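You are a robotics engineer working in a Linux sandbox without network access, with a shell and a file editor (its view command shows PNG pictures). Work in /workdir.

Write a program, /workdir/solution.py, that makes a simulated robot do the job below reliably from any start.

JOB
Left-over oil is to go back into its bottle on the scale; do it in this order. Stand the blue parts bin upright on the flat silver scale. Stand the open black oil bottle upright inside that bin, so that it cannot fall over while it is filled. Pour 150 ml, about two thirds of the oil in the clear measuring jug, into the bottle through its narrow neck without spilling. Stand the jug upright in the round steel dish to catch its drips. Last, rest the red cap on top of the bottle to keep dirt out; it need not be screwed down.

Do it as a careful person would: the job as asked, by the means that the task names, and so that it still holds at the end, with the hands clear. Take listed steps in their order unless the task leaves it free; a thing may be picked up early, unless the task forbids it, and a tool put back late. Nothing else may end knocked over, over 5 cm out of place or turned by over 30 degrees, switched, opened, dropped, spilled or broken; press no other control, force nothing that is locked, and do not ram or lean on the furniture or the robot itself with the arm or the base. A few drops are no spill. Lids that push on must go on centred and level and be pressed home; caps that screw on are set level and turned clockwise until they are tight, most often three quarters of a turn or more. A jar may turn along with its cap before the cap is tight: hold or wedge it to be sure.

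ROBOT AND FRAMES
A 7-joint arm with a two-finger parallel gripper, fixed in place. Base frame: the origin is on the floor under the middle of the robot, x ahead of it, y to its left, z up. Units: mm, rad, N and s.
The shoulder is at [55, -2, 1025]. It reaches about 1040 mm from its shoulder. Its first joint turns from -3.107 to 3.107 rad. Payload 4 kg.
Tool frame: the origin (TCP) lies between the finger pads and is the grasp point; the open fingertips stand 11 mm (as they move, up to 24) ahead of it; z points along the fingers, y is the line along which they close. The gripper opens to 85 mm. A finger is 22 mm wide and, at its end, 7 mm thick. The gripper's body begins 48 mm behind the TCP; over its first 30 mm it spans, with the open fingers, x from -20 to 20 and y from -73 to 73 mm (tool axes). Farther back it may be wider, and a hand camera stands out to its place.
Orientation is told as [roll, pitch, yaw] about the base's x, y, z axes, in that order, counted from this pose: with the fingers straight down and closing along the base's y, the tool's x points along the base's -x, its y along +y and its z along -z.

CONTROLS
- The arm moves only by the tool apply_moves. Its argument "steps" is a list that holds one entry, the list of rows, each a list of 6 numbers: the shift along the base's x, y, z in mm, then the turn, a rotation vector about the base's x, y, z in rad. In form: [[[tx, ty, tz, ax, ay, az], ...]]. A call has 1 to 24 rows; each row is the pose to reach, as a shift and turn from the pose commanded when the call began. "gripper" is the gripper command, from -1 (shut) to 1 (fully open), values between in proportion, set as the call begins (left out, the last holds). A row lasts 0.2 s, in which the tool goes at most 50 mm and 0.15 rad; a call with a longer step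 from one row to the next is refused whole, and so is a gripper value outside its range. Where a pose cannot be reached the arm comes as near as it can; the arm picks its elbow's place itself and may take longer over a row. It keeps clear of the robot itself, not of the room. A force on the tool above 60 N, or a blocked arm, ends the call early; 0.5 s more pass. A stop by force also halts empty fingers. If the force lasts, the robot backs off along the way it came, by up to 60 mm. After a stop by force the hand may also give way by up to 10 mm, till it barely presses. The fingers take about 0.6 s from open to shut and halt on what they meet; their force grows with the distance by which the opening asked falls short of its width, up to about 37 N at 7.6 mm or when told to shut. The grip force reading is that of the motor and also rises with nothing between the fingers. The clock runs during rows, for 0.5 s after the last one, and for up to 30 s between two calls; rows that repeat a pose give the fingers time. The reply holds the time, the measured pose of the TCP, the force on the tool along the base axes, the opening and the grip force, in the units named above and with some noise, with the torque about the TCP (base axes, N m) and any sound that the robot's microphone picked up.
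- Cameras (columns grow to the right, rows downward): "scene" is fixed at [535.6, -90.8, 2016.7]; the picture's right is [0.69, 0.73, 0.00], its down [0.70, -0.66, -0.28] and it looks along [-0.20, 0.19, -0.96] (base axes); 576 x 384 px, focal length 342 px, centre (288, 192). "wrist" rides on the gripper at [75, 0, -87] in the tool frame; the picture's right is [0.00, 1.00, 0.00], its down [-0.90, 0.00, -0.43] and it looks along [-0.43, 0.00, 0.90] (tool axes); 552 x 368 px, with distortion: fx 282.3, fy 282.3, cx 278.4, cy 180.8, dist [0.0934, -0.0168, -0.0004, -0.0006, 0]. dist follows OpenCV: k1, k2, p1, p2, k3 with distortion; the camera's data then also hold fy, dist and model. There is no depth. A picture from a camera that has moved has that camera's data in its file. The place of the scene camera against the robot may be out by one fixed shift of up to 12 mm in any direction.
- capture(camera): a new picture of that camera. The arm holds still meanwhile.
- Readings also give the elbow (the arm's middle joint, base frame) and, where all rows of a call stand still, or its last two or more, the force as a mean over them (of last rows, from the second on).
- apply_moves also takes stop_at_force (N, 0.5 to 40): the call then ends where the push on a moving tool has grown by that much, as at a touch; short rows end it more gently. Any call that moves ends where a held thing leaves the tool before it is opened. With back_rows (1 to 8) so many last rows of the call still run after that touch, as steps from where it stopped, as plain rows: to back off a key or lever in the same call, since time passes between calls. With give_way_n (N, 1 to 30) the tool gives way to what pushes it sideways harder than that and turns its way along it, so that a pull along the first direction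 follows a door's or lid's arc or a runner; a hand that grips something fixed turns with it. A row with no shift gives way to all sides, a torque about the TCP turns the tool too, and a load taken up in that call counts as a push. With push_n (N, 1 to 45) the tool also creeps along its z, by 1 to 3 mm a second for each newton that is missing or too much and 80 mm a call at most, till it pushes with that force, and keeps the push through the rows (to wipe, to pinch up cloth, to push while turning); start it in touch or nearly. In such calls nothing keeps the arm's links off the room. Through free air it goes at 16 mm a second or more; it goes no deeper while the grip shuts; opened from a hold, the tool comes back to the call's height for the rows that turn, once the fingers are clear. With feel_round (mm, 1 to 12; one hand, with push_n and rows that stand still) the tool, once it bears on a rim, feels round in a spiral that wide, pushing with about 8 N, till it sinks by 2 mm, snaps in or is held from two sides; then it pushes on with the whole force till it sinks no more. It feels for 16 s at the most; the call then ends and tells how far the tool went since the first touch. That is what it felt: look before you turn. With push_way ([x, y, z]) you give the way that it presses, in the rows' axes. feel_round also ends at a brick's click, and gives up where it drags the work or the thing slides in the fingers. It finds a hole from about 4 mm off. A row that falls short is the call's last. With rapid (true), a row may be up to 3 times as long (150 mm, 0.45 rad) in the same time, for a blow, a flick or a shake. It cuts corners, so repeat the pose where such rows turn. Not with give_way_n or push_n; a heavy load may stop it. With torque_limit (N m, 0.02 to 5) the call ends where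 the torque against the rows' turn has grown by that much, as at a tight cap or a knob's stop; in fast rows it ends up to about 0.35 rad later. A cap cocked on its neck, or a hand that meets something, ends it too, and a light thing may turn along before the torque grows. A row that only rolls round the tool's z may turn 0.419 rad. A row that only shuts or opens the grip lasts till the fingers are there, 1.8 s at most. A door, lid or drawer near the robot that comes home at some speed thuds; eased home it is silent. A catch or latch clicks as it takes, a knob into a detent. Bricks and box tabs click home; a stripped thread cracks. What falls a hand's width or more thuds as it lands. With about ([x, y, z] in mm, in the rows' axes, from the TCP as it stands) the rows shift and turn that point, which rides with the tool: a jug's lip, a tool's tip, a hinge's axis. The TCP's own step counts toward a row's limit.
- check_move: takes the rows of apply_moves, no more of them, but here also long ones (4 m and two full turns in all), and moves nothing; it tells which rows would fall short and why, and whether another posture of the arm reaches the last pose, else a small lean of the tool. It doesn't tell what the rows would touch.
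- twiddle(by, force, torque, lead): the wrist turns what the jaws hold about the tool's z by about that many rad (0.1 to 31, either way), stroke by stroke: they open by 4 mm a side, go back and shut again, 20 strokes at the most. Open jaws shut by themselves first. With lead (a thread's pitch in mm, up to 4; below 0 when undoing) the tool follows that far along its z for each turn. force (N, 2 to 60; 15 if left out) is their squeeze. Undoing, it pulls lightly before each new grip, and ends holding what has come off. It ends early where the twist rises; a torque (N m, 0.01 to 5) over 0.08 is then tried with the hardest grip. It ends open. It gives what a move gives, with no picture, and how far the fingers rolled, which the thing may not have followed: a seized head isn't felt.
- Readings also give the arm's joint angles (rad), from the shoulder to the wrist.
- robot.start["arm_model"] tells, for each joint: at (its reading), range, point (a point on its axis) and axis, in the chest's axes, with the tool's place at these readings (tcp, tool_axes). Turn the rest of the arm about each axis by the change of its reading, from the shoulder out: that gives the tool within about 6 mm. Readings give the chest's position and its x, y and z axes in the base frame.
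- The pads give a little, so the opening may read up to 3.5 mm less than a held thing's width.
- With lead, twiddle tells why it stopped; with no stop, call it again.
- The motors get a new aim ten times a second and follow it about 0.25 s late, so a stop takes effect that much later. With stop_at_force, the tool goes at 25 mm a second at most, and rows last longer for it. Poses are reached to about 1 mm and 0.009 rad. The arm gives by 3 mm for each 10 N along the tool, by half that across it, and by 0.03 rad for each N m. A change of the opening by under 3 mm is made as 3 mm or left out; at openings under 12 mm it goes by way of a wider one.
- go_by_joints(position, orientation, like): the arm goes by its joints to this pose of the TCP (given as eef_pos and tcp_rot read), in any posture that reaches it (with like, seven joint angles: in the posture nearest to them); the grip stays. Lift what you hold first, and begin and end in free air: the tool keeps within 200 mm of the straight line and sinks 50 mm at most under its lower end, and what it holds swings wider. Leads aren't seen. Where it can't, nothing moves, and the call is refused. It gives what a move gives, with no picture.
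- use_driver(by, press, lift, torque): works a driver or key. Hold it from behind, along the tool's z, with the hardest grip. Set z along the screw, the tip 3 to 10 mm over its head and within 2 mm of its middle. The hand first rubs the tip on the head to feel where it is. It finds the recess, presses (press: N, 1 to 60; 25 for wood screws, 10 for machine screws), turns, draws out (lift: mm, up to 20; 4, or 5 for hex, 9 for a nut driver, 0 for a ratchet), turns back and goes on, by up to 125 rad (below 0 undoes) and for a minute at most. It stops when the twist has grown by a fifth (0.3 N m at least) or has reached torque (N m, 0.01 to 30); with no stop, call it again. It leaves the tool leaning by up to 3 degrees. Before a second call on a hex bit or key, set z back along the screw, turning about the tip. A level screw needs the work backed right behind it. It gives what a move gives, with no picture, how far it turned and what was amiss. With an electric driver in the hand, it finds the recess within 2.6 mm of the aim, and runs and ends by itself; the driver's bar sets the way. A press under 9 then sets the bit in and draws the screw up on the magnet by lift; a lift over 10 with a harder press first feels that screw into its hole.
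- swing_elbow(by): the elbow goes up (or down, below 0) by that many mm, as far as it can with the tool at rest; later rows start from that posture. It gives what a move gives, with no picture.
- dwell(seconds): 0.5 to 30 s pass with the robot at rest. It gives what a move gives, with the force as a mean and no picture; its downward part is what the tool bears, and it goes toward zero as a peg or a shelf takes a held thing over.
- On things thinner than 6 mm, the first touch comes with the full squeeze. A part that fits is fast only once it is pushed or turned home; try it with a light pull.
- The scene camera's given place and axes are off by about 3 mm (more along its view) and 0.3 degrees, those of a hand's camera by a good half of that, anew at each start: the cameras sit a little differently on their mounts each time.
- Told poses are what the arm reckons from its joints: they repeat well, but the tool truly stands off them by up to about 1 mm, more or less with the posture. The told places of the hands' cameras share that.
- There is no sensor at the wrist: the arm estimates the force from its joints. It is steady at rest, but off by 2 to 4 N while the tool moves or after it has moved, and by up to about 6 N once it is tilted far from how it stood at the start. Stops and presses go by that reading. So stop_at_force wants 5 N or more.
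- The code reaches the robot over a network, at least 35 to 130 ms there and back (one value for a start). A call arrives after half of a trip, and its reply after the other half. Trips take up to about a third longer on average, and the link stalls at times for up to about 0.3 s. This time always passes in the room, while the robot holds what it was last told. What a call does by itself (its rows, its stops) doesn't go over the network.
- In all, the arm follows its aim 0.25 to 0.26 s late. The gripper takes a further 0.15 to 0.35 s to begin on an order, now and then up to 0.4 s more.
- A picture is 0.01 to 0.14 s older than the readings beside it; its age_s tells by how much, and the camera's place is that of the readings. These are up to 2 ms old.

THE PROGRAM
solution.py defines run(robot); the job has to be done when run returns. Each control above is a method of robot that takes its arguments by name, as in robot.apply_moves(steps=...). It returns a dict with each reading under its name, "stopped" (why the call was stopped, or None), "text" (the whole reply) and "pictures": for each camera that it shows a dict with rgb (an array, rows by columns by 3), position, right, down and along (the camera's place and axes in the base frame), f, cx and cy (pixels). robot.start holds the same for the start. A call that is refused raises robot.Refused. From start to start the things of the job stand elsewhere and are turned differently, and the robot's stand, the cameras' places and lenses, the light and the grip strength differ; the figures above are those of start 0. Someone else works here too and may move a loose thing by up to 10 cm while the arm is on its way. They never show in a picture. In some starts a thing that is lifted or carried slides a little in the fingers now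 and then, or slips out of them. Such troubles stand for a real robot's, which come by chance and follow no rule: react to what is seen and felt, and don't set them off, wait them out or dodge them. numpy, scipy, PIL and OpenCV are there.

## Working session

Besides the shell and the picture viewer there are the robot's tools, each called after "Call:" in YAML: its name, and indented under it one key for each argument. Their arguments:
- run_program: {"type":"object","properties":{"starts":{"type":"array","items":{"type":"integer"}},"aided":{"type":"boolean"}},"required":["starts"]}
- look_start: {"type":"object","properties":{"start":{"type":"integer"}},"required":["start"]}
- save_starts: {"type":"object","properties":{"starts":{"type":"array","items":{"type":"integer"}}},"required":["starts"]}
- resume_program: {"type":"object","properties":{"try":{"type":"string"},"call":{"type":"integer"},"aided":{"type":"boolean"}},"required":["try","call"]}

Start 0 reads:
clock: 0.0
eef_pos: [373.8, -12.2, 1129.9]
tcp_rot: [-0.002, -0.002, 0.002]
contact_force: [0.0, 0.0, 0.0]
ft_torque: [0.0, 0.0, 0.0]
width: 85.1
gripper_force: 0.1
joint angles: [-1.173, 0.557, -1.876, 1.567, 0.539, 1.733, 2.485]
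elbow: [132.1, -205.9, 1385.0]
chest position: [-0.1, -0.1, 1024.7]
chest axes: [[1.0, 0.0, 0.0], [0.0, 1.0, 0.0], [0.0, 0.0, 1.0]]
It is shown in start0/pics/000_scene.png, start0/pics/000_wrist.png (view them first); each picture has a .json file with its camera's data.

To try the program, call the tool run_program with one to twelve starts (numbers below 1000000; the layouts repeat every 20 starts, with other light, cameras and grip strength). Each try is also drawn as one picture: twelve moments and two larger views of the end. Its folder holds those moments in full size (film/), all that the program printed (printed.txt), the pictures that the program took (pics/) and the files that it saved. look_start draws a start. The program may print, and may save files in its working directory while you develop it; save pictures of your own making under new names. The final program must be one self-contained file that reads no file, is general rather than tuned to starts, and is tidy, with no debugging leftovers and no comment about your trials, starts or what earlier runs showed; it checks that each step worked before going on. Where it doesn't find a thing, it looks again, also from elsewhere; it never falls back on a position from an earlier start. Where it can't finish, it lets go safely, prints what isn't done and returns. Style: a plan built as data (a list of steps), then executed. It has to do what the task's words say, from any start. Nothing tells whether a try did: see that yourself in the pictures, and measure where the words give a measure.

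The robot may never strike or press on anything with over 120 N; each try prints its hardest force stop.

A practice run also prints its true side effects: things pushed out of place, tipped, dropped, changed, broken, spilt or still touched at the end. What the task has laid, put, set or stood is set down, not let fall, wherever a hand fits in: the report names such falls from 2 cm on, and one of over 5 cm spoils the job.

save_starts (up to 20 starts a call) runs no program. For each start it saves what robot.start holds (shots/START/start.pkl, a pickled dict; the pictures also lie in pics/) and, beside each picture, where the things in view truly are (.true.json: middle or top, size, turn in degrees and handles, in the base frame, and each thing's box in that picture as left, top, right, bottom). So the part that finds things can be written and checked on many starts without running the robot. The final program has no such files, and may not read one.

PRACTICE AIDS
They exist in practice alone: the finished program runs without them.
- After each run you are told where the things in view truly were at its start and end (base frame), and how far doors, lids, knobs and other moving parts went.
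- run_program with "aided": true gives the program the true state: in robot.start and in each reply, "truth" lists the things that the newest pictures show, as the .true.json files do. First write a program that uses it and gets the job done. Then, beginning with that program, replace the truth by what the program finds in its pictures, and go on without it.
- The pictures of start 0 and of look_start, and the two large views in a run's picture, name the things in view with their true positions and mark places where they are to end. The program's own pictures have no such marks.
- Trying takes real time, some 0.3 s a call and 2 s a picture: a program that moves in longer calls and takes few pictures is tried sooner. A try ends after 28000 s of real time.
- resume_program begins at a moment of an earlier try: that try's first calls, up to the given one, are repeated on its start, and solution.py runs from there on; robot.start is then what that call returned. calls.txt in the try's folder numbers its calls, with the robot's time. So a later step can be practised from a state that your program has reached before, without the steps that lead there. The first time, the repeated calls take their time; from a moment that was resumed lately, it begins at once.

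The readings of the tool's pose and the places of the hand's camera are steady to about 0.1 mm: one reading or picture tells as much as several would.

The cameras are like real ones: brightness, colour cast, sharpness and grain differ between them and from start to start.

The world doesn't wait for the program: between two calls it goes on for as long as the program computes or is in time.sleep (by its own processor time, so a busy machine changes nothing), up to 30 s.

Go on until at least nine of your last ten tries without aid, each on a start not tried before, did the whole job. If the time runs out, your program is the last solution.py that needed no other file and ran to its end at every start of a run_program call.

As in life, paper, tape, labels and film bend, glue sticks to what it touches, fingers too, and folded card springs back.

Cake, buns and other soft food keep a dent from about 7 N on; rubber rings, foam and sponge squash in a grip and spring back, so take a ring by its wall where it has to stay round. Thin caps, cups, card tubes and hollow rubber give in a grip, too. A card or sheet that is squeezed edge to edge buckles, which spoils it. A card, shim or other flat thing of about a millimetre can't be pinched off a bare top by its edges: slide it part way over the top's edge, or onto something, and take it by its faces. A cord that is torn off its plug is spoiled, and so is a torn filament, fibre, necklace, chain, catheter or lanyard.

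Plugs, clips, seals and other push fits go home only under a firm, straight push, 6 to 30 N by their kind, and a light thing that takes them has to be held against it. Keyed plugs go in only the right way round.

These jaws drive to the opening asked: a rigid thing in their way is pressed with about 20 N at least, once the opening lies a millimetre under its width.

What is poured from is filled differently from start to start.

```bash
cd /workdir; ls -laR . | head -50; cat start0/pics/*.json; nproc; free -g; python3 -c "import numpy, scipy, cv2, PIL; print(numpy.__version__, scipy.__version__, cv2.__version__, PIL.__version__)"; python3 --version
```

```text
.:
total 16
drwxr-xr-x  4 agent agent 4096 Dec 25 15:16 .
drwxr-xr-x 22 root  root  4096 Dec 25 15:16 ..
drwxr-xr-x  2 agent agent 4096 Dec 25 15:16 pics
drwxr-xr-x  3 agent agent 4096 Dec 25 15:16 start0

./pics:
total 8
drwxr-xr-x 2 agent agent 4096 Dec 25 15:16 .
drwxr-xr-x 4 agent agent 4096 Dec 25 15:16 ..

./start0:
total 12
drwxr-xr-x 3 agent agent 4096 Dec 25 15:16 .
drwxr-xr-x 4 agent agent 4096 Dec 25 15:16 ..
drwxr-xr-x 2 agent agent 4096 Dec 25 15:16 pics

./start0/pics:
total 676
drwxr-xr-x 2 agent agent   4096 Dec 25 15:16 .
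drwxr-xr-x 3 agent agent   4096 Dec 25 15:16 ..
-rw-r--r-- 1 agent agent    194 Jan  1  1970 000_scene.json
-rw-r--r-- 1 agent agent 390015 Jan  1  1970 000_scene.png
-rw-r--r-- 1 agent agent    275 Jan  1  1970 000_wrist.json
-rw-r--r-- 1 agent agent 281485 Jan  1  1970 000_wrist.png
{"position": [535.6, -90.8, 2016.7], "right": [0.6883, 0.7254, 0.0], "down": [0.6971, -0.6615, -0.2765], "along": [-0.2006, 0.1903, -0.961], "f": 342.0, "cx": 288.0, "cy": 192.0, "age_s": 0.082}{"position": [298.2, -12.2, 1216.7], "right": [-0.0032, 1.0, -0.0015], "down": [0.9017, 0.0036, 0.4324], "along": [0.4324, -0.0001, -0.9017], "f": 282.3, "cx": 278.4, "cy": 180.8, "fy": 282.3, "dist": [0.0934, -0.0168, -0.0004, -0.0006, 0], "model": "radial", "age_s": 0.119}2
               total        used        free      shared  buff/cache   available
Mem:               3           0           3           0           0           3
Swap:              0           0           0
2.3.5 1.16.1 4.12.0 12.3.0
Python 3.13.15
```

View /workdir/start0/pics/000_scene.png

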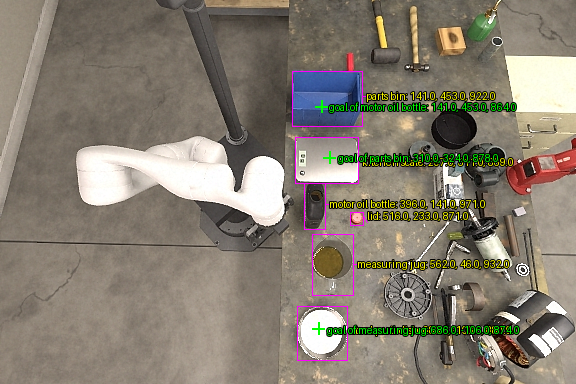

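View /workdir/start0/pics/000_wrist.png

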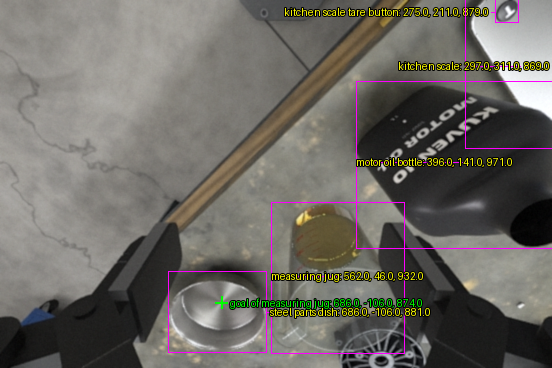

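Call:
save_starts:
  starts: [0,1,2,3,4,5,6,7,8,9,10,11,12,13,14,15,16,17,18,19]

```text
shots/0: start.pkl, pics/000_scene.true.json, pics/000_wrist.true.json
shots/1: start.pkl, pics/000_scene.true.json, pics/000_wrist.true.json
shots/2: start.pkl, pics/000_scene.true.json, pics/000_wrist.true.json
shots/3: start.pkl, pics/000_scene.true.json, pics/000_wrist.true.json
shots/4: start.pkl, pics/000_scene.true.json, pics/000_wrist.true.json
shots/5: start.pkl, pics/000_scene.true.json, pics/000_wrist.true.json
shots/6: start.pkl, pics/000_scene.true.json, pics/000_wrist.true.json
shots/7: start.pkl, pics/000_scene.true.json, pics/000_wrist.true.json
shots/8: start.pkl, pics/000_scene.true.json, pics/000_wrist.true.json
shots/9: start.pkl, pics/000_scene.true.json, pics/000_wrist.true.json
shots/10: start.pkl, pics/000_scene.true.json, pics/000_wrist.true.json
shots/11: start.pkl, pics/000_scene.true.json, pics/000_wrist.true.json
shots/12: start.pkl, pics/000_scene.true.json, pics/000_wrist.true.json
shots/13: start.pkl, pics/000_scene.true.json, pics/000_wrist.true.json
shots/14: start.pkl, pics/000_scene.true.json, pics/000_wrist.true.json
shots/15: start.pkl, pics/000_scene.true.json, pics/000_wrist.true.json
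shots/16: start.pkl, pics/000_scene.true.json, pics/000_wrist.true.json
shots/17: start.pkl, pics/000_scene.true.json, pics/000_wrist.true.json
shots/18: start.pkl, pics/000_scene.true.json, pics/000_wrist.true.json
shots/19: start.pkl, pics/000_scene.true.json, pics/000_wrist.true.json
```

```bash
cd /workdir; ls -R shots/0; cat shots/0/pics/000_scene.true.json; echo; cat shots/0/pics/000_wrist.true.json; python3 -c "
import pickle
s=pickle.load(open('shots/0/start.pkl','rb'))
for k,v in s.items():
    if k=='pictures':
        for c,p in v.items(): print(c,{a:(b if a!='rgb' else b.shape) for a,b in p.items()})
    else: print(k,':',v)
"
```

```text
shots/0:
pics
start.pkl

shots/0/pics:
000_scene.json
000_scene.png
000_scene.true.json
000_wrist.json
000_wrist.png
000_wrist.true.json
{"time_s": 0.0, "things": [{"name": "parts bin", "centre": [141.0, 453.0, 922.0], "size": [150.0, 235.0, 125.0], "yaw": -45.0, "tilt": 0, "foot_top_z": [860.0, 985.0], "handles": [[60.0, 372.0, 925.0]], "box": [292, 71, 362, 126]}, {"name": "kitchen scale pan", "top": [310.0, 324.0, 878.0], "size": [146.0, 140.0], "yaw": -45.0}, {"name": "motor oil bottle", "centre": [396.0, 141.0, 971.0], "size": [117.0, 58.0, 223.0], "yaw": -45.0, "tilt": 0, "foot_top_z": [860.0, 1083.0], "box": [304, 183, 325, 229]}, {"name": "tub", "top": [141.0, 453.0, 864.0], "size": [136.0, 221.0], "yaw": -45.0}, {"name": "measuring jug", "centre": [562.0, 46.0, 932.0], "size": [173.0, 120.0, 145.0], "yaw": -45.0, "tilt": 0, "foot_top_z": [860.0, 1005.0], "handles": [[619.0, -11.0, 940.0]], "box": [312, 234, 353, 295]}, {"name": "dish", "top": [686.0, -106.0, 874.0], "size": [94.0, 94.0], "yaw": -45.0}, {"name": "lid", "centre": [516.0, 233.0, 871.0], "size": [40.0, 40.0, 22.0], "yaw": -45.0, "tilt": 0, "foot_top_z":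 [860.0, 882.0], "box": [350, 212, 363, 225]}, {"name": "kitchen scale tare button", "centre": [275.0, 211.0, 879.0], "handles": [[275.0, 211.0, 881.0]], "moves": "slides", "axis": [0.0, 0.0, -1.0], "now": -0.0, "shut_open": [0.0, 2.0]}, {"name": "steel parts dish", "centre": [686.0, -106.0, 881.0], "size": [150.0, 146.0, 42.0], "yaw": -45.0, "tilt": 0, "foot_top_z": [860.0, 902.0], "box": [297, 306, 347, 360]}, {"name": "kitchen scale", "centre": [297.0, 311.0, 869.0], "size": [170.0, 220.0, 18.0], "yaw": -45.0, "tilt": 0, "foot_top_z": [860.0, 878.0], "box": [295, 137, 358, 183]}]}
{"time_s": 0.0, "things": [{"name": "parts bin", "centre": [141.0, 453.0, 922.0], "size": [150.0, 235.0, 125.0], "yaw": -45.0, "tilt": 0, "foot_top_z": [860.0, 985.0], "handles": [[60.0, 372.0, 925.0]]}, {"name": "kitchen scale pan", "top": [310.0, 324.0, 878.0], "size": [146.0, 140.0], "yaw": -45.0}, {"name": "motor oil bottle", "centre": [396.0, 141.0, 971.0], "size": [117.0, 58.0, 223.0], "yaw": -45.0, "tilt": 0, "foot_top_z": [860.0, 1083.0], "box": [356, 81, 570, 248]}, {"name": "tub", "top": [141.0, 453.0, 864.0], "size": [136.0, 221.0], "yaw": -45.0}, {"name": "measuring jug", "centre": [562.0, 46.0, 932.0], "size": [173.0, 120.0, 145.0], "yaw": -45.0, "tilt": 0, "foot_top_z": [860.0, 1005.0], "handles": [[619.0, -11.0, 940.0]], "box": [271, 202, 404, 353]}, {"name": "dish", "top": [686.0, -106.0, 874.0], "size": [94.0, 94.0], "yaw": -45.0}, {"name": "lid", "centre": [516.0, 233.0, 871.0], "size": [40.0, 40.0, 22.0], "yaw": -45.0, "tilt": 0, "foot_top_z": [860.0, 882.0]}, {"name": "kitchen scale tare button", "centre": [275.0, 211.0, 879.0], "handles": [[275.0, 211.0, 881.0]], "moves": "slides", "axis": [0.0, 0.0, -1.0], "now": -0.0, "shut_open": [0.0, 2.0], "box": [495, -1, 518, 22]},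 {"name": "steel parts dish", "centre": [686.0, -106.0, 881.0], "size": [150.0, 146.0, 42.0], "yaw": -45.0, "tilt": 0, "foot_top_z": [860.0, 902.0], "box": [168, 271, 266, 352]}, {"name": "kitchen scale", "centre": [297.0, 311.0, 869.0], "size": [170.0, 220.0, 18.0], "yaw": -45.0, "tilt": 0, "foot_top_z": [860.0, 878.0], "box": [465, -19, 575, 148]}]}stopped : None
text : clock: 0.0
eef_pos: [373.8, -12.2, 1129.9]
tcp_rot: [-0.002, -0.002, 0.002]
contact_force: [0.0, 0.0, 0.0]
ft_torque: [0.0, 0.0, 0.0]
width: 85.1
gripper_force: 0.1
joint angles: [-1.173, 0.557, -1.876, 1.567, 0.539, 1.733, 2.485]
elbow: [132.1, -205.9, 1385.0]
chest position: [-0.1, -0.1, 1024.7]
chest axes: [[1.0, 0.0, 0.0], [0.0, 1.0, 0.0], [0.0, 0.0, 1.0]]
clock : 0.0
eef_pos : [373.8, -12.2, 1129.9]
tcp_rot : [-0.002, -0.002, 0.002]
contact_force : [0.0, 0.0, 0.0]
ft_torque : [0.0, 0.0, 0.0]
width : 85.1
gripper_force : 0.1
joint angles : [-1.173, 0.557, -1.876, 1.567, 0.539, 1.733, 2.485]
elbow : [132.1, -205.9, 1385.0]
chest position : [-0.1, -0.1, 1024.7]
chest axes : [[1.0, 0.0, 0.0], [0.0, 1.0, 0.0], [0.0, 0.0, 1.0]]
scene {'position': array([ 535.6,  -90.8, 2016.7]), 'right': array([0.6883, 0.7254, 0.    ]), 'down': array([ 0.6971, -0.6615, -0.2765]), 'along': array([-0.2006,  0.1903, -0.961 ]), 'f': 342.0, 'cx': 288.0, 'cy': 192.0, 'age_s': 0.082, 'rgb': (384, 576, 3)}
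wrist {'position': array([ 298.2,  -12.2, 1216.7]), 'right': array([-0.0032,  1.    , -0.0015]), 'down': array([0.9017, 0.0036, 0.4324]), 'along': array([ 4.324e-01, -1.000e-04, -9.017e-01]), 'f': 282.3, 'cx': 278.4, 'cy': 180.8, 'fy': 282.3, 'dist': array([ 0.0934, -0.0168, -0.0004, -0.0006,  0.    ]), 'model': 'radial', 'age_s': 0.119, 'rgb': (368, 552, 3)}
arm_model : {'at': [-1.17234, 0.55728, -1.87658, 1.56696, 0.53913, 1.73398, 2.48587], 'range': [[-3.05433, 3.05433], [-2.19911, 2.19911], [-3.05433, 3.05433], [0.03491, 2.53073], [-3.05433, 3.05433], [-2.04204, 2.04204], [-3.05433, 3.05433]], 'point': [[60.0, 0.0, -128.4], [55.0, -2.1, 0.0], [92.3, -107.1, 178.5], [131.7, -205.7, 360.3], [290.7, -75.8, 397.4], [373.2, -11.7, 414.6], [373.4, -11.9, 247.1]], 'axis': [[0.0, 0.0, 1.0], [0.9217, 0.388, 0.0], [-0.2052, 0.4875, -0.8487], [-0.5915, 0.6291, 0.5044], [-0.7805, -0.6037, -0.1624], [-0.6115, 0.7913, -0.0026], [-0.0016, 0.002, 1.0]], 'slides': [False, False, False, False, False, False, False], 'tcp': [373.6, -12.2, 105.1], 'tool_axes': [[-1.0, -0.0022, -0.0016], [-0.0022, 1.0, -0.002], [0.0016, -0.002, -1.0]]}
```

```bash
cd /workdir; python3 -c "
import pickle,json
import numpy as np
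for i in range(20):
    s=pickle.load(open(f'shots/{i}/start.pkl','rb'))
    t=json.load(open(f'shots/{i}/pics/000_scene.true.json'))
    p=s['pictures']['scene']
    print('START',i,s['eef_pos'],s['tcp_rot'],s['chest position'],'cam',p['position'],p['along'],p['f'], 'wf',s['pictures']['wrist']['f'])
    for th in sorted(t['things'],key=lambda a:a['name']):
        if th['name'] in ('parts bin','motor oil bottle','measuring jug','lid','steel parts dish','kitchen scale') or th['name'] not in ('tub','dish','kitchen scale pan','kitchen scale tare button'):
            print('    ',th['name'],th.get('centre'),th.get('size'),th.get('yaw'),th.get('handles',''))
"
python3 -c "
from PIL import Image
for k in range(0,20,4):
    im=Image.new('RGB',(576*2*1,384*2))
    for j in range(4):
        im.paste(Image.open(f'/workdir/shots/{k+j}/pics/000_scene.png'),((j%2)*576,(j//2)*384))
    im.save(f'/tmp/m{k}.png')
"
```

```text
START 0 [373.8, -12.2, 1129.9] [-0.002, -0.002, 0.002] [-0.1, -0.1, 1024.7] cam [ 535.6  -90.8 2016.7] [-0.2006  0.1903 -0.961 ] 342.0 wf 282.3
     kitchen scale [297.0, 311.0, 869.0] [170.0, 220.0, 18.0] -45.0 
     lid [516.0, 233.0, 871.0] [40.0, 40.0, 22.0] -45.0 
     measuring jug [562.0, 46.0, 932.0] [173.0, 120.0, 145.0] -45.0 [[619.0, -11.0, 940.0]]
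     motor oil bottle [396.0, 141.0, 971.0] [117.0, 58.0, 223.0] -45.0 
     parts bin [141.0, 453.0, 922.0] [150.0, 235.0, 125.0] -45.0 [[60.0, 372.0, 925.0]]
     steel parts dish [686.0, -106.0, 881.0] [150.0, 146.0, 42.0] -45.0 
START 1 [488.0, 92.9, 1129.3] [0.0, 0.0, 0.0] [-0.0, -0.2, 1024.7] cam [ 109.6  535.5 1992.7] [ 0.2429 -0.2305 -0.9423] 334.7 wf 282.3
     lid [552.0, 410.0, 871.0] [40.0, 40.0, 22.0] -45.0 
     measuring jug [597.0, 223.0, 932.0] [173.0, 120.0, 145.0] -45.0 [[654.0, 166.0, 940.0]]
     motor oil bottle [431.0, 318.0, 971.0] [117.0, 58.0, 223.0] -45.0 
     parts bin [177.0, 629.0, 922.0] [150.0, 235.0, 125.0] -45.0 [[96.0, 548.0, 925.0]]
     steel parts dish [721.0, 71.0, 881.0] [150.0, 146.0, 42.0] -45.0 
START 2 [371.5, -44.4, 1129.3] [0.0, 0.0, 0.0] [-0.0, -0.1, 1024.8] cam [ 678.8   77.2 2023.5] [-0.2954  0.0024 -0.9554] 370.4 wf 282.3
     kitchen scale [332.0, 276.0, 869.0] [170.0, 220.0, 18.0] -45.0 
     lid [552.0, 198.0, 871.0] [40.0, 40.0, 22.0] -45.0 
     measuring jug [597.0, 11.0, 932.0] [173.0, 120.0, 145.0] -45.0 [[654.0, -46.0, 940.0]]
     motor oil bottle [431.0, 106.0, 971.0] [117.0, 58.0, 223.0] -45.0 
     parts bin [177.0, 417.0, 922.0] [150.0, 235.0, 125.0] -45.0 [[96.0, 336.0, 925.0]]
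     steel parts dish [721.0, -141.0, 881.0] [150.0, 146.0, 42.0] -45.0 
START 3 [373.2, -24.0, 1129.1] [0.0, 0.0, 0.0] [-0.0, 0.0, 1024.8] cam [ 297.2  227.7 2054.9] [-0.0261 -0.1384 -0.99  ] 452.0 wf 282.3
     kitchen scale [262.0, 276.0, 869.0] [170.0, 220.0, 18.0] -45.0 
     lid [481.0, 198.0, 871.0] [40.0, 40.0, 22.0] -45.0 
     measuring jug [527.0, 11.0, 932.0] [173.0, 120.0, 145.0] -45.0 [[583.0, -46.0, 940.0]]
     motor oil bottle [361.0, 106.0, 971.0] [117.0, 58.0, 223.0] -45.0 
     parts bin [106.0, 417.0, 922.0] [150.0, 235.0, 125.0] -45.0 [[25.0, 336.0, 925.0]]
     steel parts dish [651.0, -141.0, 881.0] [150.0, 146.0, 42.0] -45.0 
START 4 [372.9, -24.1, 1129.1] [0.0, 0.0, 0.0] [-0.0, 0.1, 1024.7] cam [ 606.6  -49.6 2006.5] [-0.2923  0.1069 -0.9503] 333.7 wf 282.3
     kitchen scale [262.0, 276.0, 869.0] [170.0, 220.0, 18.0] -45.0 
     lid [481.0, 198.0, 871.0] [40.0, 40.0, 22.0] -45.0 
     measuring jug [527.0, 11.0, 932.0] [173.0, 120.0, 145.0] -45.0 [[583.0, -46.0, 940.0]]
     motor oil bottle [361.0, 106.0, 971.0] [117.0, 58.0, 223.0] -45.0 
     parts bin [106.0, 417.0, 922.0] [150.0, 235.0, 125.0] -45.0 [[25.0, 336.0, 925.0]]
     steel parts dish [651.0, -141.0, 881.0] [150.0, 146.0, 42.0] -45.0 
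START 5 [370.8, 34.9, 1129.6] [0.002, 0.002, -0.002] [-0.1, 0.0, 1024.9] cam [ 337.3  171.4 2058.6] [ 0.0372  0.0442 -0.9983] 490.9 wf 282.3
     lid [552.0, 339.0, 871.0] [40.0, 40.0, 22.0] -45.0 
     measuring jug [597.0, 152.0, 932.0] [173.0, 120.0, 145.0] -45.0 [[654.0, 95.0, 940.0]]
     motor oil bottle [431.0, 247.0, 971.0] [117.0, 58.0, 223.0] -45.0 
     parts bin [177.0, 559.0, 922.0] [150.0, 235.0, 125.0] -45.0 [[96.0, 478.0, 925.0]]
     steel parts dish [721.0, 0.0, 881.0] [150.0, 146.0, 42.0] -45.0 
START 6 [372.5, -32.2, 1129.2] [0.0, 0.0, 0.0] [0.0, -0.0, 1024.8] cam [ 422.7  404.  2029.3] [-0.0529 -0.2597 -0.9642] 457.3 wf 282.3
     kitchen scale [368.0, 311.0, 869.0] [170.0, 220.0, 18.0] -45.0 
     lid [587.0, 233.0, 871.0] [40.0, 40.0, 22.0] -45.0 
     measuring jug [633.0, 46.0, 932.0] [173.0, 120.0, 145.0] -45.0 [[689.0, -11.0, 940.0]]
     motor oil bottle [467.0, 141.0, 971.0] [117.0, 58.0, 223.0] -45.0 
     parts bin [212.0, 453.0, 922.0] [150.0, 235.0, 125.0] -45.0 [[131.0, 372.0, 925.0]]
START 7 [371.5, 33.7, 1129.3] [0.0, -0.002, -0.002] [0.0, -0.1, 1024.8] cam [ 146.6   90.7 2019.8] [ 0.2271  0.1341 -0.9646] 516.9 wf 282.3
     lid [552.0, 339.0, 871.0] [40.0, 40.0, 22.0] -45.0 
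     measuring jug [597.0, 152.0, 932.0] [173.0, 120.0, 145.0] -45.0 [[654.0, 95.0, 940.0]]
     motor oil bottle [431.0, 247.0, 971.0] [117.0, 58.0, 223.0] -45.0 
     parts bin [177.0, 559.0, 922.0] [150.0, 235.0, 125.0] -45.0 [[96.0, 478.0, 925.0]]
     steel parts dish [721.0, 0.0, 881.0] [150.0, 146.0, 42.0] -45.0 
START 8 [372.2, -32.3, 1129.6] [0.0, 0.0, 0.0] [0.2, 0.0, 1024.9] cam [ 587.8   71.  2049.4] [-0.1878  0.039  -0.9814] 340.2 wf 282.3
     kitchen scale [368.0, 311.0, 869.0] [170.0, 220.0, 18.0] -45.0 
     lid [587.0, 233.0, 871.0] [40.0, 40.0, 22.0] -45.0 
     measuring jug [633.0, 46.0, 932.0] [173.0, 120.0, 145.0] -45.0 [[689.0, -11.0, 940.0]]
     motor oil bottle [467.0, 141.0, 971.0] [117.0, 58.0, 223.0] -45.0 
     parts bin [212.0, 453.0, 922.0] [150.0, 235.0, 125.0] -45.0 [[131.0, 372.0, 925.0]]
START 9 [373.0, -24.4, 1129.4] [0.0, 0.0, 0.0] [-0.1, 0.0, 1024.9] cam [ 443.4  152.5 2053.9] [-0.1589 -0.0667 -0.985 ] 519.6 wf 282.3
     kitchen scale [262.0, 276.0, 869.0] [170.0, 220.0, 18.0] -45.0 
     lid [481.0, 198.0, 871.0] [40.0, 40.0, 22.0] -45.0 
     measuring jug [527.0, 11.0, 932.0] [173.0, 120.0, 145.0] -45.0 [[583.0, -46.0, 940.0]]
     motor oil bottle [361.0, 106.0, 971.0] [117.0, 58.0, 223.0] -45.0 
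     parts bin [106.0, 417.0, 922.0] [150.0, 235.0, 125.0] -45.0 [[25.0, 336.0, 925.0]]
     steel parts dish [651.0, -141.0, 881.0] [150.0, 146.0, 42.0] -45.0 
START 10 [372.3, -33.0, 1129.0] [-0.002, 0.0, -0.004] [-0.2, 0.0, 1024.9] cam [ 521.2  -30.2 2045.9] [-0.1225  0.1375 -0.9829] 333.8 wf 282.3
     kitchen scale [368.0, 311.0, 869.0] [170.0, 220.0, 18.0] -45.0 
     lid [587.0, 233.0, 871.0] [40.0, 40.0, 22.0] -45.0 
     measuring jug [633.0, 46.0, 932.0] [173.0, 120.0, 145.0] -45.0 [[689.0, -11.0, 940.0]]
     motor oil bottle [467.0, 141.0, 971.0] [117.0, 58.0, 223.0] -45.0 
     parts bin [212.0, 453.0, 922.0] [150.0, 235.0, 125.0] -45.0 [[131.0, 372.0, 925.0]]
START 11 [370.9, -47.9, 1129.4] [-0.002, -0.002, 0.002] [0.2, 0.0, 1024.8] cam [ 561.5   27.9 2063.8] [-0.0858  0.0961 -0.9917] 326.9 wf 282.3
     kitchen scale [438.0, 311.0, 869.0] [170.0, 220.0, 18.0] -45.0 
     lid [658.0, 233.0, 871.0] [40.0, 40.0, 22.0] -45.0 
     measuring jug [703.0, 46.0, 932.0] [173.0, 120.0, 145.0] -45.0 [[760.0, -11.0, 940.0]]
     motor oil bottle [537.0, 141.0, 971.0] [117.0, 58.0, 223.0] -45.0 
     parts bin [283.0, 453.0, 922.0] [150.0, 235.0, 125.0] -45.0 [[202.0, 372.0, 925.0]]
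START 12 [372.6, 22.9, 1129.1] [0.0, 0.0, 0.002] [0.2, -0.1, 1024.8] cam [ 311.4  442.6 2021.4] [-0.0391 -0.281  -0.9589] 425.3 wf 282.3
     kitchen scale [262.0, 346.0, 869.0] [170.0, 220.0, 18.0] -45.0 
     lid [481.0, 269.0, 871.0] [40.0, 40.0, 22.0] -45.0 
     measuring jug [527.0, 82.0, 932.0] [173.0, 120.0, 145.0] -45.0 [[583.0, 25.0, 940.0]]
     motor oil bottle [361.0, 177.0, 971.0] [117.0, 58.0, 223.0] -45.0 
     parts bin [106.0, 488.0, 922.0] [150.0, 235.0, 125.0] -45.0 [[25.0, 407.0, 925.0]]
     steel parts dish [651.0, -71.0, 881.0] [150.0, 146.0, 42.0] -45.0 
START 13 [371.6, 29.0, 1129.2] [0.0, 0.0, 0.0] [-0.1, 0.0, 1024.7] cam [ 304.   278.9 2057.7] [ 0.0109 -0.0941 -0.9955] 371.9 wf 282.3
     kitchen scale [297.0, 382.0, 869.0] [170.0, 220.0, 18.0] -45.0 
     lid [516.0, 304.0, 871.0] [40.0, 40.0, 22.0] -45.0 
     measuring jug [562.0, 117.0, 932.0] [173.0, 120.0, 145.0] -45.0 [[619.0, 60.0, 940.0]]
     motor oil bottle [396.0, 212.0, 971.0] [117.0, 58.0, 223.0] -45.0 
     parts bin [141.0, 523.0, 922.0] [150.0, 235.0, 125.0] -45.0 [[60.0, 442.0, 925.0]]
     steel parts dish [686.0, -35.0, 881.0] [150.0, 146.0, 42.0] -45.0 
START 14 [373.9, 5.6, 1129.5] [0.0, -0.002, 0.0] [0.1, -0.0, 1024.8] cam [ 425.2  341.  2051.7] [-0.039  -0.1505 -0.9878] 455.3 wf 282.3
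     lid [587.0, 304.0, 871.0] [40.0, 40.0, 22.0] -45.0 
     measuring jug [633.0, 117.0, 932.0] [173.0, 120.0, 145.0] -45.0 [[689.0, 60.0, 940.0]]
     motor oil bottle [467.0, 212.0, 971.0] [117.0, 58.0, 223.0] -45.0 
     parts bin [212.0, 523.0, 922.0] [150.0, 235.0, 125.0] -45.0 [[131.0, 442.0, 925.0]]
START 15 [492.4, -81.4, 1129.0] [0.0, 0.0, 0.0] [0.1, -0.0, 1024.9] cam [ 140.   323.9 1998.1] [ 0.2804 -0.1626 -0.946 ] 310.3 wf 282.3
     kitchen scale [403.0, 276.0, 869.0] [170.0, 220.0, 18.0] -45.0 
     lid [622.0, 198.0, 871.0] [40.0, 40.0, 22.0] -45.0 
     measuring jug [668.0, 11.0, 932.0] [173.0, 120.0, 145.0] -45.0 [[725.0, -46.0, 940.0]]
     motor oil bottle [502.0, 106.0, 971.0] [117.0, 58.0, 223.0] -45.0 
     parts bin [247.0, 417.0, 922.0] [150.0, 235.0, 125.0] -45.0 [[167.0, 336.0, 925.0]]
     steel parts dish [792.0, -141.0, 881.0] [150.0, 146.0, 42.0] -45.0 
START 16 [495.5, 49.5, 1129.4] [0.0, 0.0, 0.0] [-0.0, 0.1, 1024.9] cam [ 245.4  509.5 2011.6] [ 0.0805 -0.2905 -0.9535] 378.0 wf 282.3
     lid [552.0, 339.0, 871.0] [40.0, 40.0, 22.0] -45.0 
     measuring jug [597.0, 152.0, 932.0] [173.0, 120.0, 145.0] -45.0 [[654.0, 95.0, 940.0]]
     motor oil bottle [431.0, 247.0, 971.0] [117.0, 58.0, 223.0] -45.0 
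     parts bin [177.0, 559.0, 922.0] [150.0, 235.0, 125.0] -45.0 [[96.0, 478.0, 925.0]]
     steel parts dish [721.0, 0.0, 881.0] [150.0, 146.0, 42.0] -45.0 
START 17 [491.1, 77.3, 1129.4] [0.0, 0.0, 0.0] [-0.1, 0.1, 1024.8] cam [ 508.5 -496.8 2015.9] [-0.0381  0.256  -0.9659] 355.2 wf 282.3
     kitchen scale [580.0, -40.0, 869.0] [170.0, 220.0, 18.0] -90.0 
     lid [680.0, -250.0, 871.0] [40.0, 40.0, 22.0] -90.0 
     long nut driver [675.0, 326.0, 871.0] [166.0, 26.0, 22.0] -90.0 
     measuring jug [580.0, -415.0, 932.0] [173.0, 120.0, 145.0] -90.0 [[580.0, -495.0, 940.0]]
     motor oil bottle [530.0, -230.0, 971.0] [117.0, 58.0, 223.0] -90.0 
     parts bin [570.0, 170.0, 922.0] [150.0, 235.0, 125.0] -90.0 [[456.0, 170.0, 925.0]]
START 18 [373.4, 5.6, 1129.5] [0.0, -0.002, 0.0] [-0.1, 0.1, 1024.8] cam [ 527.5  161.2 2055.1] [-0.1266  0.0142 -0.9919] 351.3 wf 282.3
     lid [587.0, 304.0, 871.0] [40.0, 40.0, 22.0] -45.0 
     measuring jug [633.0, 117.0, 932.0] [173.0, 120.0, 145.0] -45.0 [[689.0, 60.0, 940.0]]
     motor oil bottle [467.0, 212.0, 971.0] [117.0, 58.0, 223.0] -45.0 
     parts bin [212.0, 523.0, 922.0] [150.0, 235.0, 125.0] -45.0 [[131.0, 442.0, 925.0]]
START 19 [372.8, -21.5, 1129.1] [0.0, 0.0, 0.002] [0.1, -0.0, 1024.8] cam [ 481.6  235.6 2060.9] [-0.0468 -0.0652 -0.9968] 460.4 wf 282.3
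     lid [622.0, 269.0, 871.0] [40.0, 40.0, 22.0] -45.0 
     measuring jug [668.0, 82.0, 932.0] [173.0, 120.0, 145.0] -45.0 [[725.0, 25.0, 940.0]]
     motor oil bottle [502.0, 177.0, 971.0] [117.0, 58.0, 223.0] -45.0 
     parts bin [247.0, 488.0, 922.0] [150.0, 235.0, 125.0] -45.0 [[167.0, 407.0, 925.0]]
```

View /tmp/m0.png

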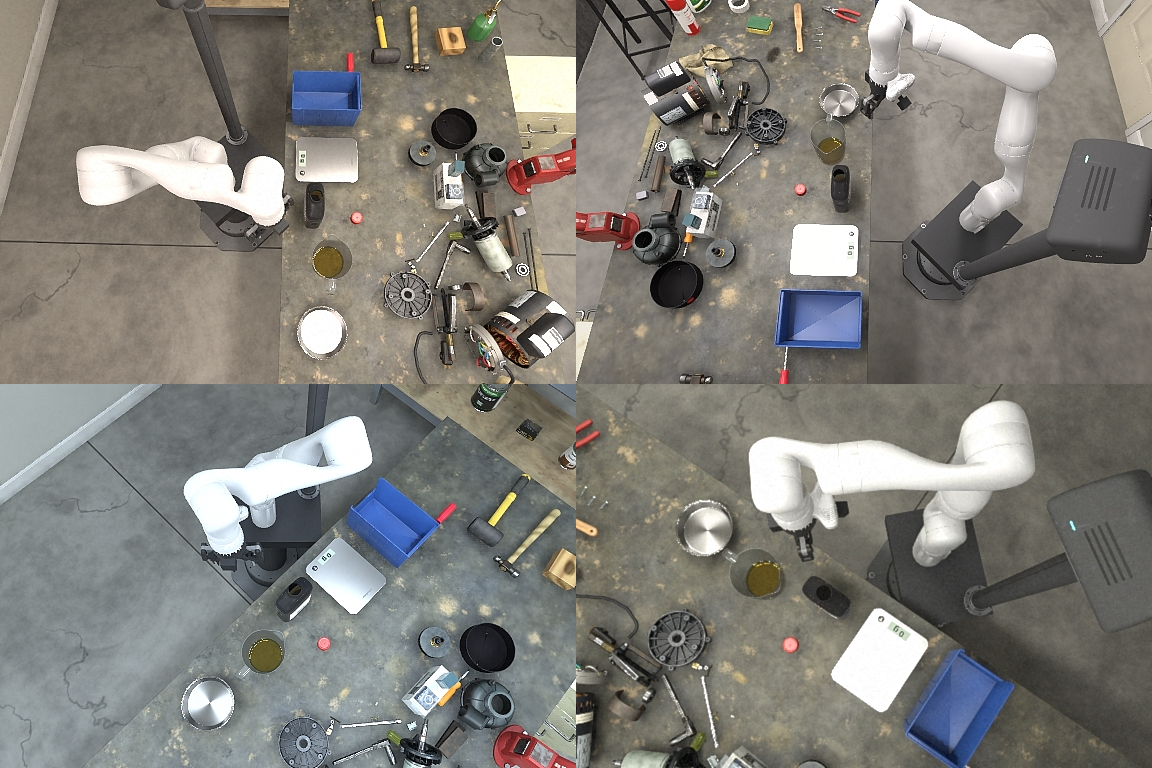

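View /tmp/m4.png

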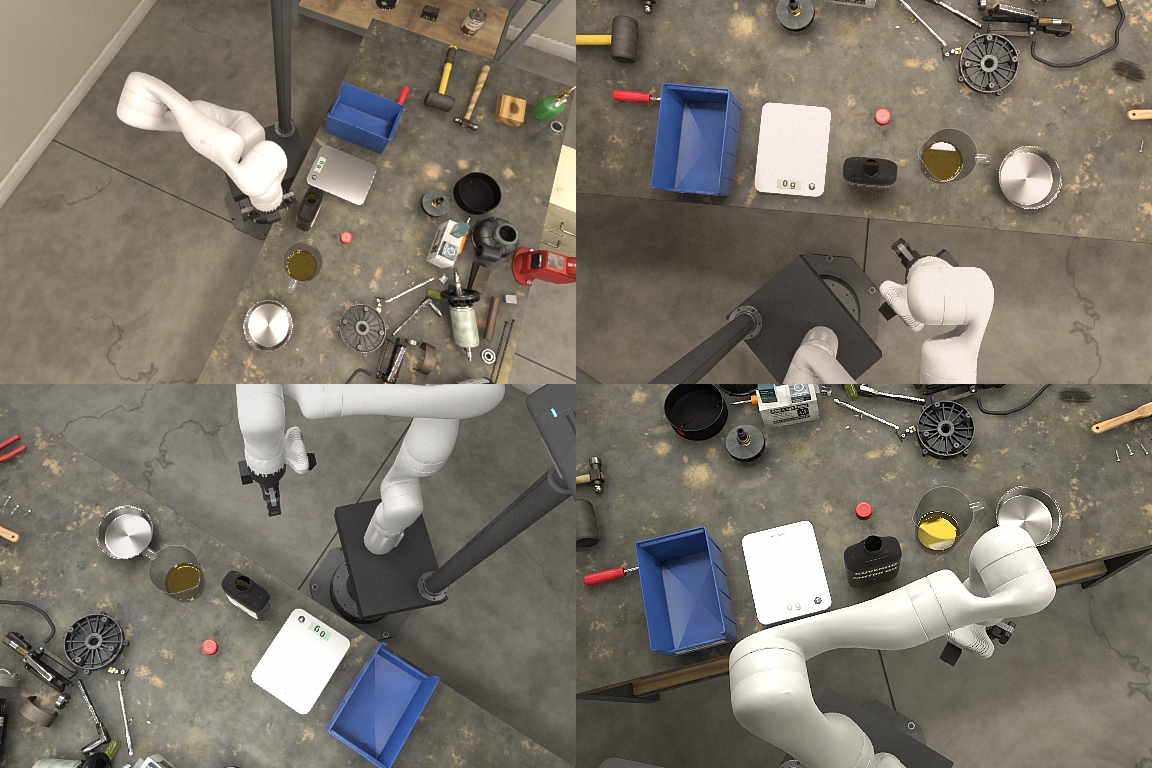

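View /tmp/m16.png

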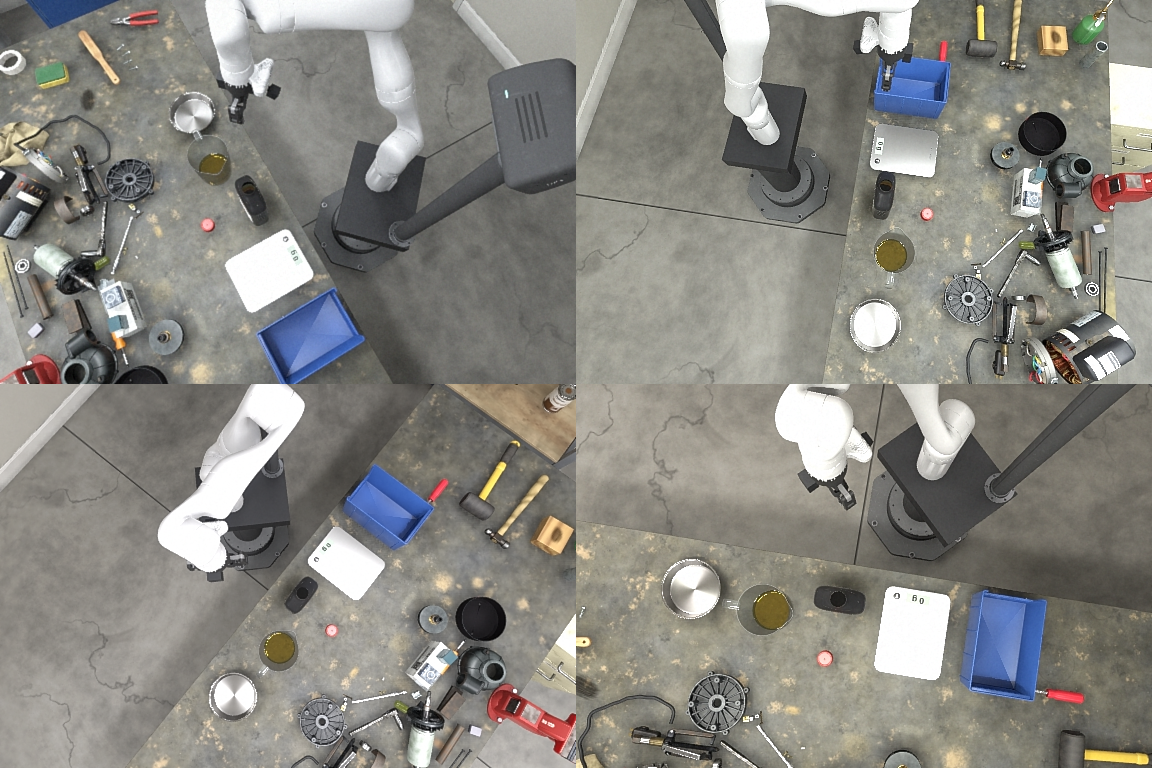

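```bash
mkdir -p /workdir/dev; cd /workdir; cat > dev/lib0.py <<'EOF'
import math, pickle
import numpy as np, cv2
from scipy.spatial.transform import Rotation as Rot
R0 = np.diag([-1.0, 1.0, -1.0])
def rot_of(rpy): return Rot.from_euler('xyz', rpy).as_matrix() @ R0
def rpy_of(R): return Rot.from_matrix(R @ R0.T).as_euler('xyz')
def rv(v): return Rot.from_rotvec(v).as_matrix()
def unit(v):
    v=np.asarray(v,float); return v/np.linalg.norm(v)
Z=np.array([0,0,1.0])
def frame(z,y):
    z=unit(z); y=np.asarray(y,float); y=unit(y-z*(y@z)); return np.column_stack([np.cross(y,z),y,z])
class Arm:
    def __init__(s,robot):
        s.r=robot; s.take(robot.start); s.n=0
    def take(s,rep):
        s.rep=rep
        if 'eef_pos' in rep:
            s.p=np.array(rep['eef_pos'],float); s.R=rot_of(rep['tcp_rot'])
        return rep
    def go(s,p,R=None,step=45,astep=0.14,**kw):
        R=s.R if R is None else R
        for _ in range(6):
            d=np.asarray(p,float)-s.p; w=Rot.from_matrix(R@s.R.T).as_rotvec()
            n=max(1,math.ceil(max(np.linalg.norm(d)/step,np.linalg.norm(w)/astep)))
            m=min(n,24)
            rows=[[*map(float,d*k/n),*map(float,w*k/n)] for k in range(1,m+1)]
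            rep=s.take(s.r.apply_moves(steps=[rows],**kw))
            if rep['stopped']: print('stopped',rep['stopped']); break
            if m==n: break
        e=np.linalg.norm(s.p-p)
        if e>3: print('short by',e,rep['text'])
        return rep
    def grip(s,g,n=4):
        return s.take(s.r.apply_moves(steps=[[[0]*6]*n],gripper=g))
    def shot(s,name,cam='wrist'):
        rep=s.r.capture(camera=cam); pic=rep['pictures'][cam]
        pickle.dump(dict(pic=pic,p=s.p,R=s.R,truth=rep.get('truth')),open(name+'.pkl','wb'))
        return pic
CAM=np.array([75,0,-87.]); 
def look_pose(target,direction,dist,right):
    """tool pose with the wrist camera looking along direction at target"""
    a=unit(direction); r=np.asarray(right,float); r=unit(r-a*(r@a)); d=np.cross(a,r)
    C=np.column_stack([r,d,a]); T=np.column_stack([[0,1,0],unit([-0.9017,0,-0.4324]),unit([-0.4324,0,0.9017])])
    R=C@T.T
    return np.asarray(target,float)-a*dist-R@CAM,R
EOF
cat dev/lib0.py > solution.py; cat >> solution.py <<'EOF'
def run(robot):
    A=Arm(robot)
    T={t['name']:t for t in robot.start['truth']} if isinstance(robot.start['truth'],list) else None
    print(robot.start['truth'])
    y=math.radians(T['parts bin']['yaw'])
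    u=np.array([math.cos(y),math.sin(y),0]); v=np.cross(Z,u)
    A.go(A.p+[0,0,120])
    c=lambda n:np.array(T[n]['centre'])
    views=[('dish_top',c('steel parts dish'),-Z,330,-u),
      ('jug_top',c('measuring jug'),-Z,330,-u),
      ('jug_side',c('measuring jug'),v-0.5*Z,300,-u),
      ('jug_side0',c('measuring jug'),v-0.1*Z,280,-u),
      ('jug_side1',c('measuring jug'),v-0.8*Z,330,-u),
      ('lid_top',c('lid'),-Z+0.3*v,380,-u),
      ('bot_top',c('motor oil bottle'),-Z,330,-u),
      ('bot_side',c('motor oil bottle')+[0,0,40],v-0.8*Z,300,-u),
      ('scale_top',c('kitchen scale'),-Z,380,-u),
      ('bin_top',c('parts bin'),-Z,380,-u),
      ('bin_side',c('parts bin'),v-1.0*Z,400,-u),
    ]
    for name,t,d,dist,r in views:
        p,R=look_pose(t,d,dist,-r)
        print(name,p.round(),rpy_of(R).round(2))
        dd=p-A.p; w=Rot.from_matrix(R@A.R.T).as_rotvec()
        ck=robot.check_move(steps=[[[*map(float,dd*k/4),*map(float,w*k/4)] for k in range(1,5)]])
        print(ck)
        if name in('jug_side0',): continue
        rep=A.go(p,R)
        print(rep['text'], rep.keys())
        A.shot(name)
EOF
python3 -c "
from PIL import Image
im=Image.new('RGB',(552*2,368*2))
for j,k in enumerate([2,6,15,17]):
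    im.paste(Image.open(f'/workdir/shots/{k}/pics/000_wrist.png'),((j%2)*552,(j//2)*368))
im.save(f'/tmp/w.png')
"
```

```text
(no output)
```

View /tmp/w.png

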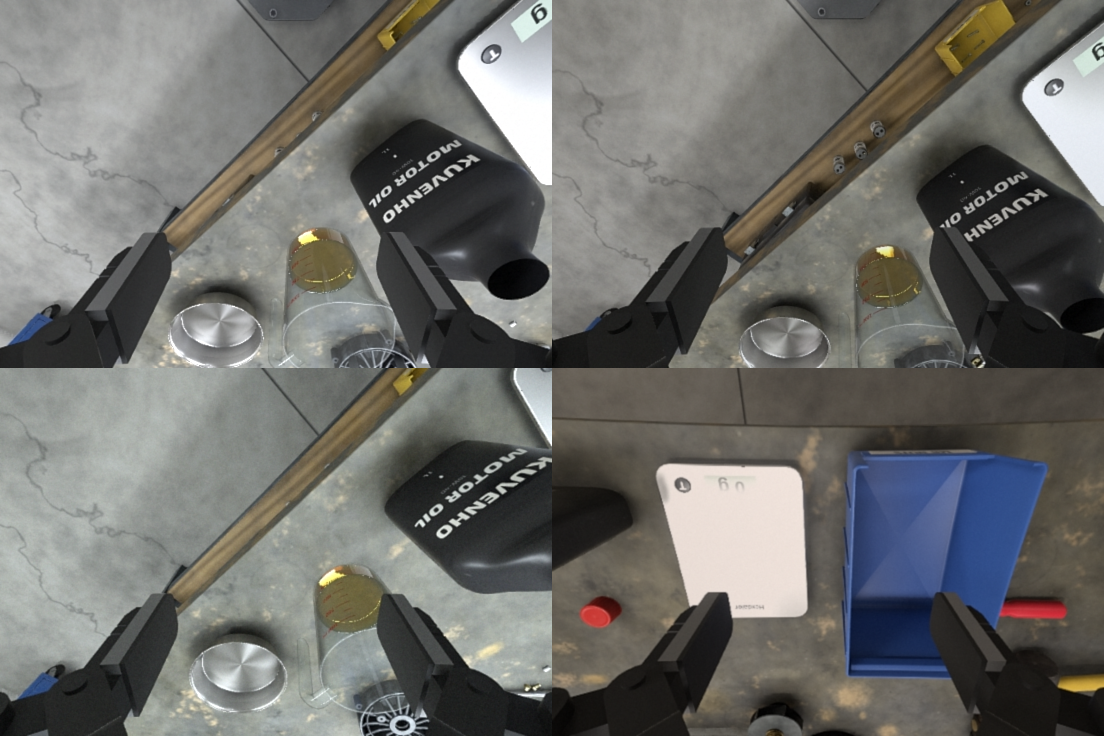

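Call:
run_program:
  starts: [0]
  aided: true

```text
start 0: the program ran to its end; ended at 26 s after 32 calls; force stops 0; side effects: none; picture: runs/002_start0/film.png
truly, at the start (base frame, mm): parts bin middle [141.0, 453.0, 922.0], turned -45.0 degrees; kitchen scale pan top [310.0, 324.0, 878.0], turned -45.0 degrees; motor oil bottle middle [396.0, 141.0, 971.0], turned -45.0 degrees; tub top [141.0, 453.0, 864.0], turned -45.0 degrees; measuring jug middle [562.0, 46.0, 932.0], turned -45.0 degrees; dish top [686.0, -106.0, 874.0], turned -45.0 degrees; lid middle [516.0, 233.0, 871.0], turned -45.0 degrees; kitchen scale tare button middle [275.0, 211.0, 879.0], slid to -0.0 (shut 0.0, open 2.0); steel parts dish middle [686.0, -106.0, 881.0], turned -45.0 degrees; kitchen scale middle [297.0, 311.0, 869.0], turned -45.0 degrees
truly, at the end (base frame, mm): parts bin middle [141.0, 453.0, 922.0], turned -45.0 degrees; kitchen scale pan top [310.0, 324.0, 878.0], turned -45.0 degrees; motor oil bottle middle [396.0, 141.0, 971.0], turned -45.0 degrees; tub top [141.0, 453.0, 864.0], turned -45.0 degrees; measuring jug middle [562.0, 46.0, 932.0], turned -45.0 degrees; dish top [686.0, -106.0, 874.0], turned -45.0 degrees; lid middle [516.0, 233.0, 871.0], turned -45.0 degrees; kitchen scale middle [297.0, 311.0, 869.0], turned -45.0 degrees; kitchen scale tare button middle [275.0, 211.0, 879.0], slid to -0.0 (shut 0.0, open 2.0); long nut driver middle [106.0, 637.0, 871.0], turned -45.0 degrees
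truly, parts that move: kitchen scale tare button slides from 0 (shut) to 2 (open) mm: -0 at the start, -0 to -0 on the way, -0 at the end; upper puller jaw turns from -6 (shut) to 28 (open) degrees: 21 at the start, 21 to 21 on the way, 21 at the end; bearing box lid turns from 0 (shut) to 150 (open) degrees: -0 at the start, -0 to -0 on the way, -0 at the end
971.0], 'size': [117.0, 58.0, 223.0], 'yaw': -45.0, 'tilt': 0, 'foot_top_z': [860.0, 1083.0]}, {'name': 'tub', 'top': [141.0, 453.0, 864.0], 'size': [136.0, 221.0], 'yaw': -45.0}, {'name': 'measuring jug', 'centre': [562.0, 46.0, 932.0], 'size': [173.0, 120.0, 145.0], 'yaw': -45.0, 'tilt': 0, 'foot_top_z': [860.0, 1005.0], 'handles': [[619.0, -11.0, 940.0]]}, {'name': 'dish', 'top': [686.0, -106.0, 874.0], 'size': [94.0, 94.0], 'yaw': -45.0}, {'name': 'lid', 'centre': [516.0, 233.0, 871.0], 'size': [40.0, 40.0, 22.0], 'yaw': -45.0, 'tilt': 0, 'foot_top_z': [860.0, 882.0]}, {'name': 'kitchen scale', 'centre': [297.0, 311.0, 869.0], 'size': [170.0, 220.0, 18.0], 'yaw': -45.0, 'tilt': 0, 'foot_top_z': [860.0, 878.0]}, {'name': 'long nut driver', 'centre': [106.0, 637.0, 871.0], 'size': [166.0, 26.0, 22.0], 'yaw': -45.0, 'tilt': 0, 'foot_top_z': [860.0, 882.0]}, {'name': 'kitchen scale tare button', 'centre': [275.0, 211.0, 879.0], 'handles': [[275.0, 211.0, 881.0]], 'moves': 'slides', 'axis': [0.0, 0.0, -1.0], 'now': -0.0, 'shut_open': [0.0, 2.0]}], 'pictures': {}}
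short by 161.58343589032086 clock: 26.1
eef_pos: [86.2, 398.2, 1169.7]
tcp_rot: [-0.01, 0.644, -2.365]
contact_force: [0.3, -0.1, 1.9]
ft_torque: [-0.02, 0.22, 0.03]
width: 85.1
gripper_force: 0.1
joint angles: [0.267, 0.178, -1.855, 1.698, 0.812, 1.375, -1.449]
elbow: [130.0, 5.0, 1439.9]
out of reach, approached as far as the arm can: row 2 (row 2: the arm would meet the robot's body; short by 19.0 mm and 0.07 rad)
joints allow a turn about the tool's z of: [0.0, -4.887]
chest position: [-0.1, -0.1, 1024.7]
chest axes: [[1.0, 0.0, 0.0], [0.0, 1.0, 0.0], [0.0, 0.0, 1.0]]
clock: 26.1
eef_pos: [86.2, 398.2, 1169.7]
tcp_rot: [-0.01, 0.644, -2.365]
contact_force: [0.3, -0.1, 1.9]
ft_torque: [-0.02, 0.22, 0.03]
width: 85.1
gripper_force: 0.1
joint angles: [0.267, 0.178, -1.855, 1.698, 0.812, 1.375, -1.449]
elbow: [130.0, 5.0, 1439.9]
out of reach, approached as far as the arm can: row 2 (row 2: the arm would meet the robot's body; short by 19.0 mm and 0.07 rad)
joints allow a turn about the tool's z of: [0.0, -4.887]
chest position: [-0.1, -0.1, 1024.7]
chest axes: [[1.0, 0.0, 0.0], [0.0, 1.0, 0.0], [0.0, 0.0, 1.0]] dict_keys(['stopped', 'text', 'clock', 'eef_pos', 'tcp_rot', 'contact_force', 'ft_torque', 'width', 'gripper_force', 'joint angles', 'elbow', 'out of reach, approached as far as the arm can', "joints allow a turn about the tool's z of", 'chest position', 'chest axes', 'truth', 'pictures'])
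```

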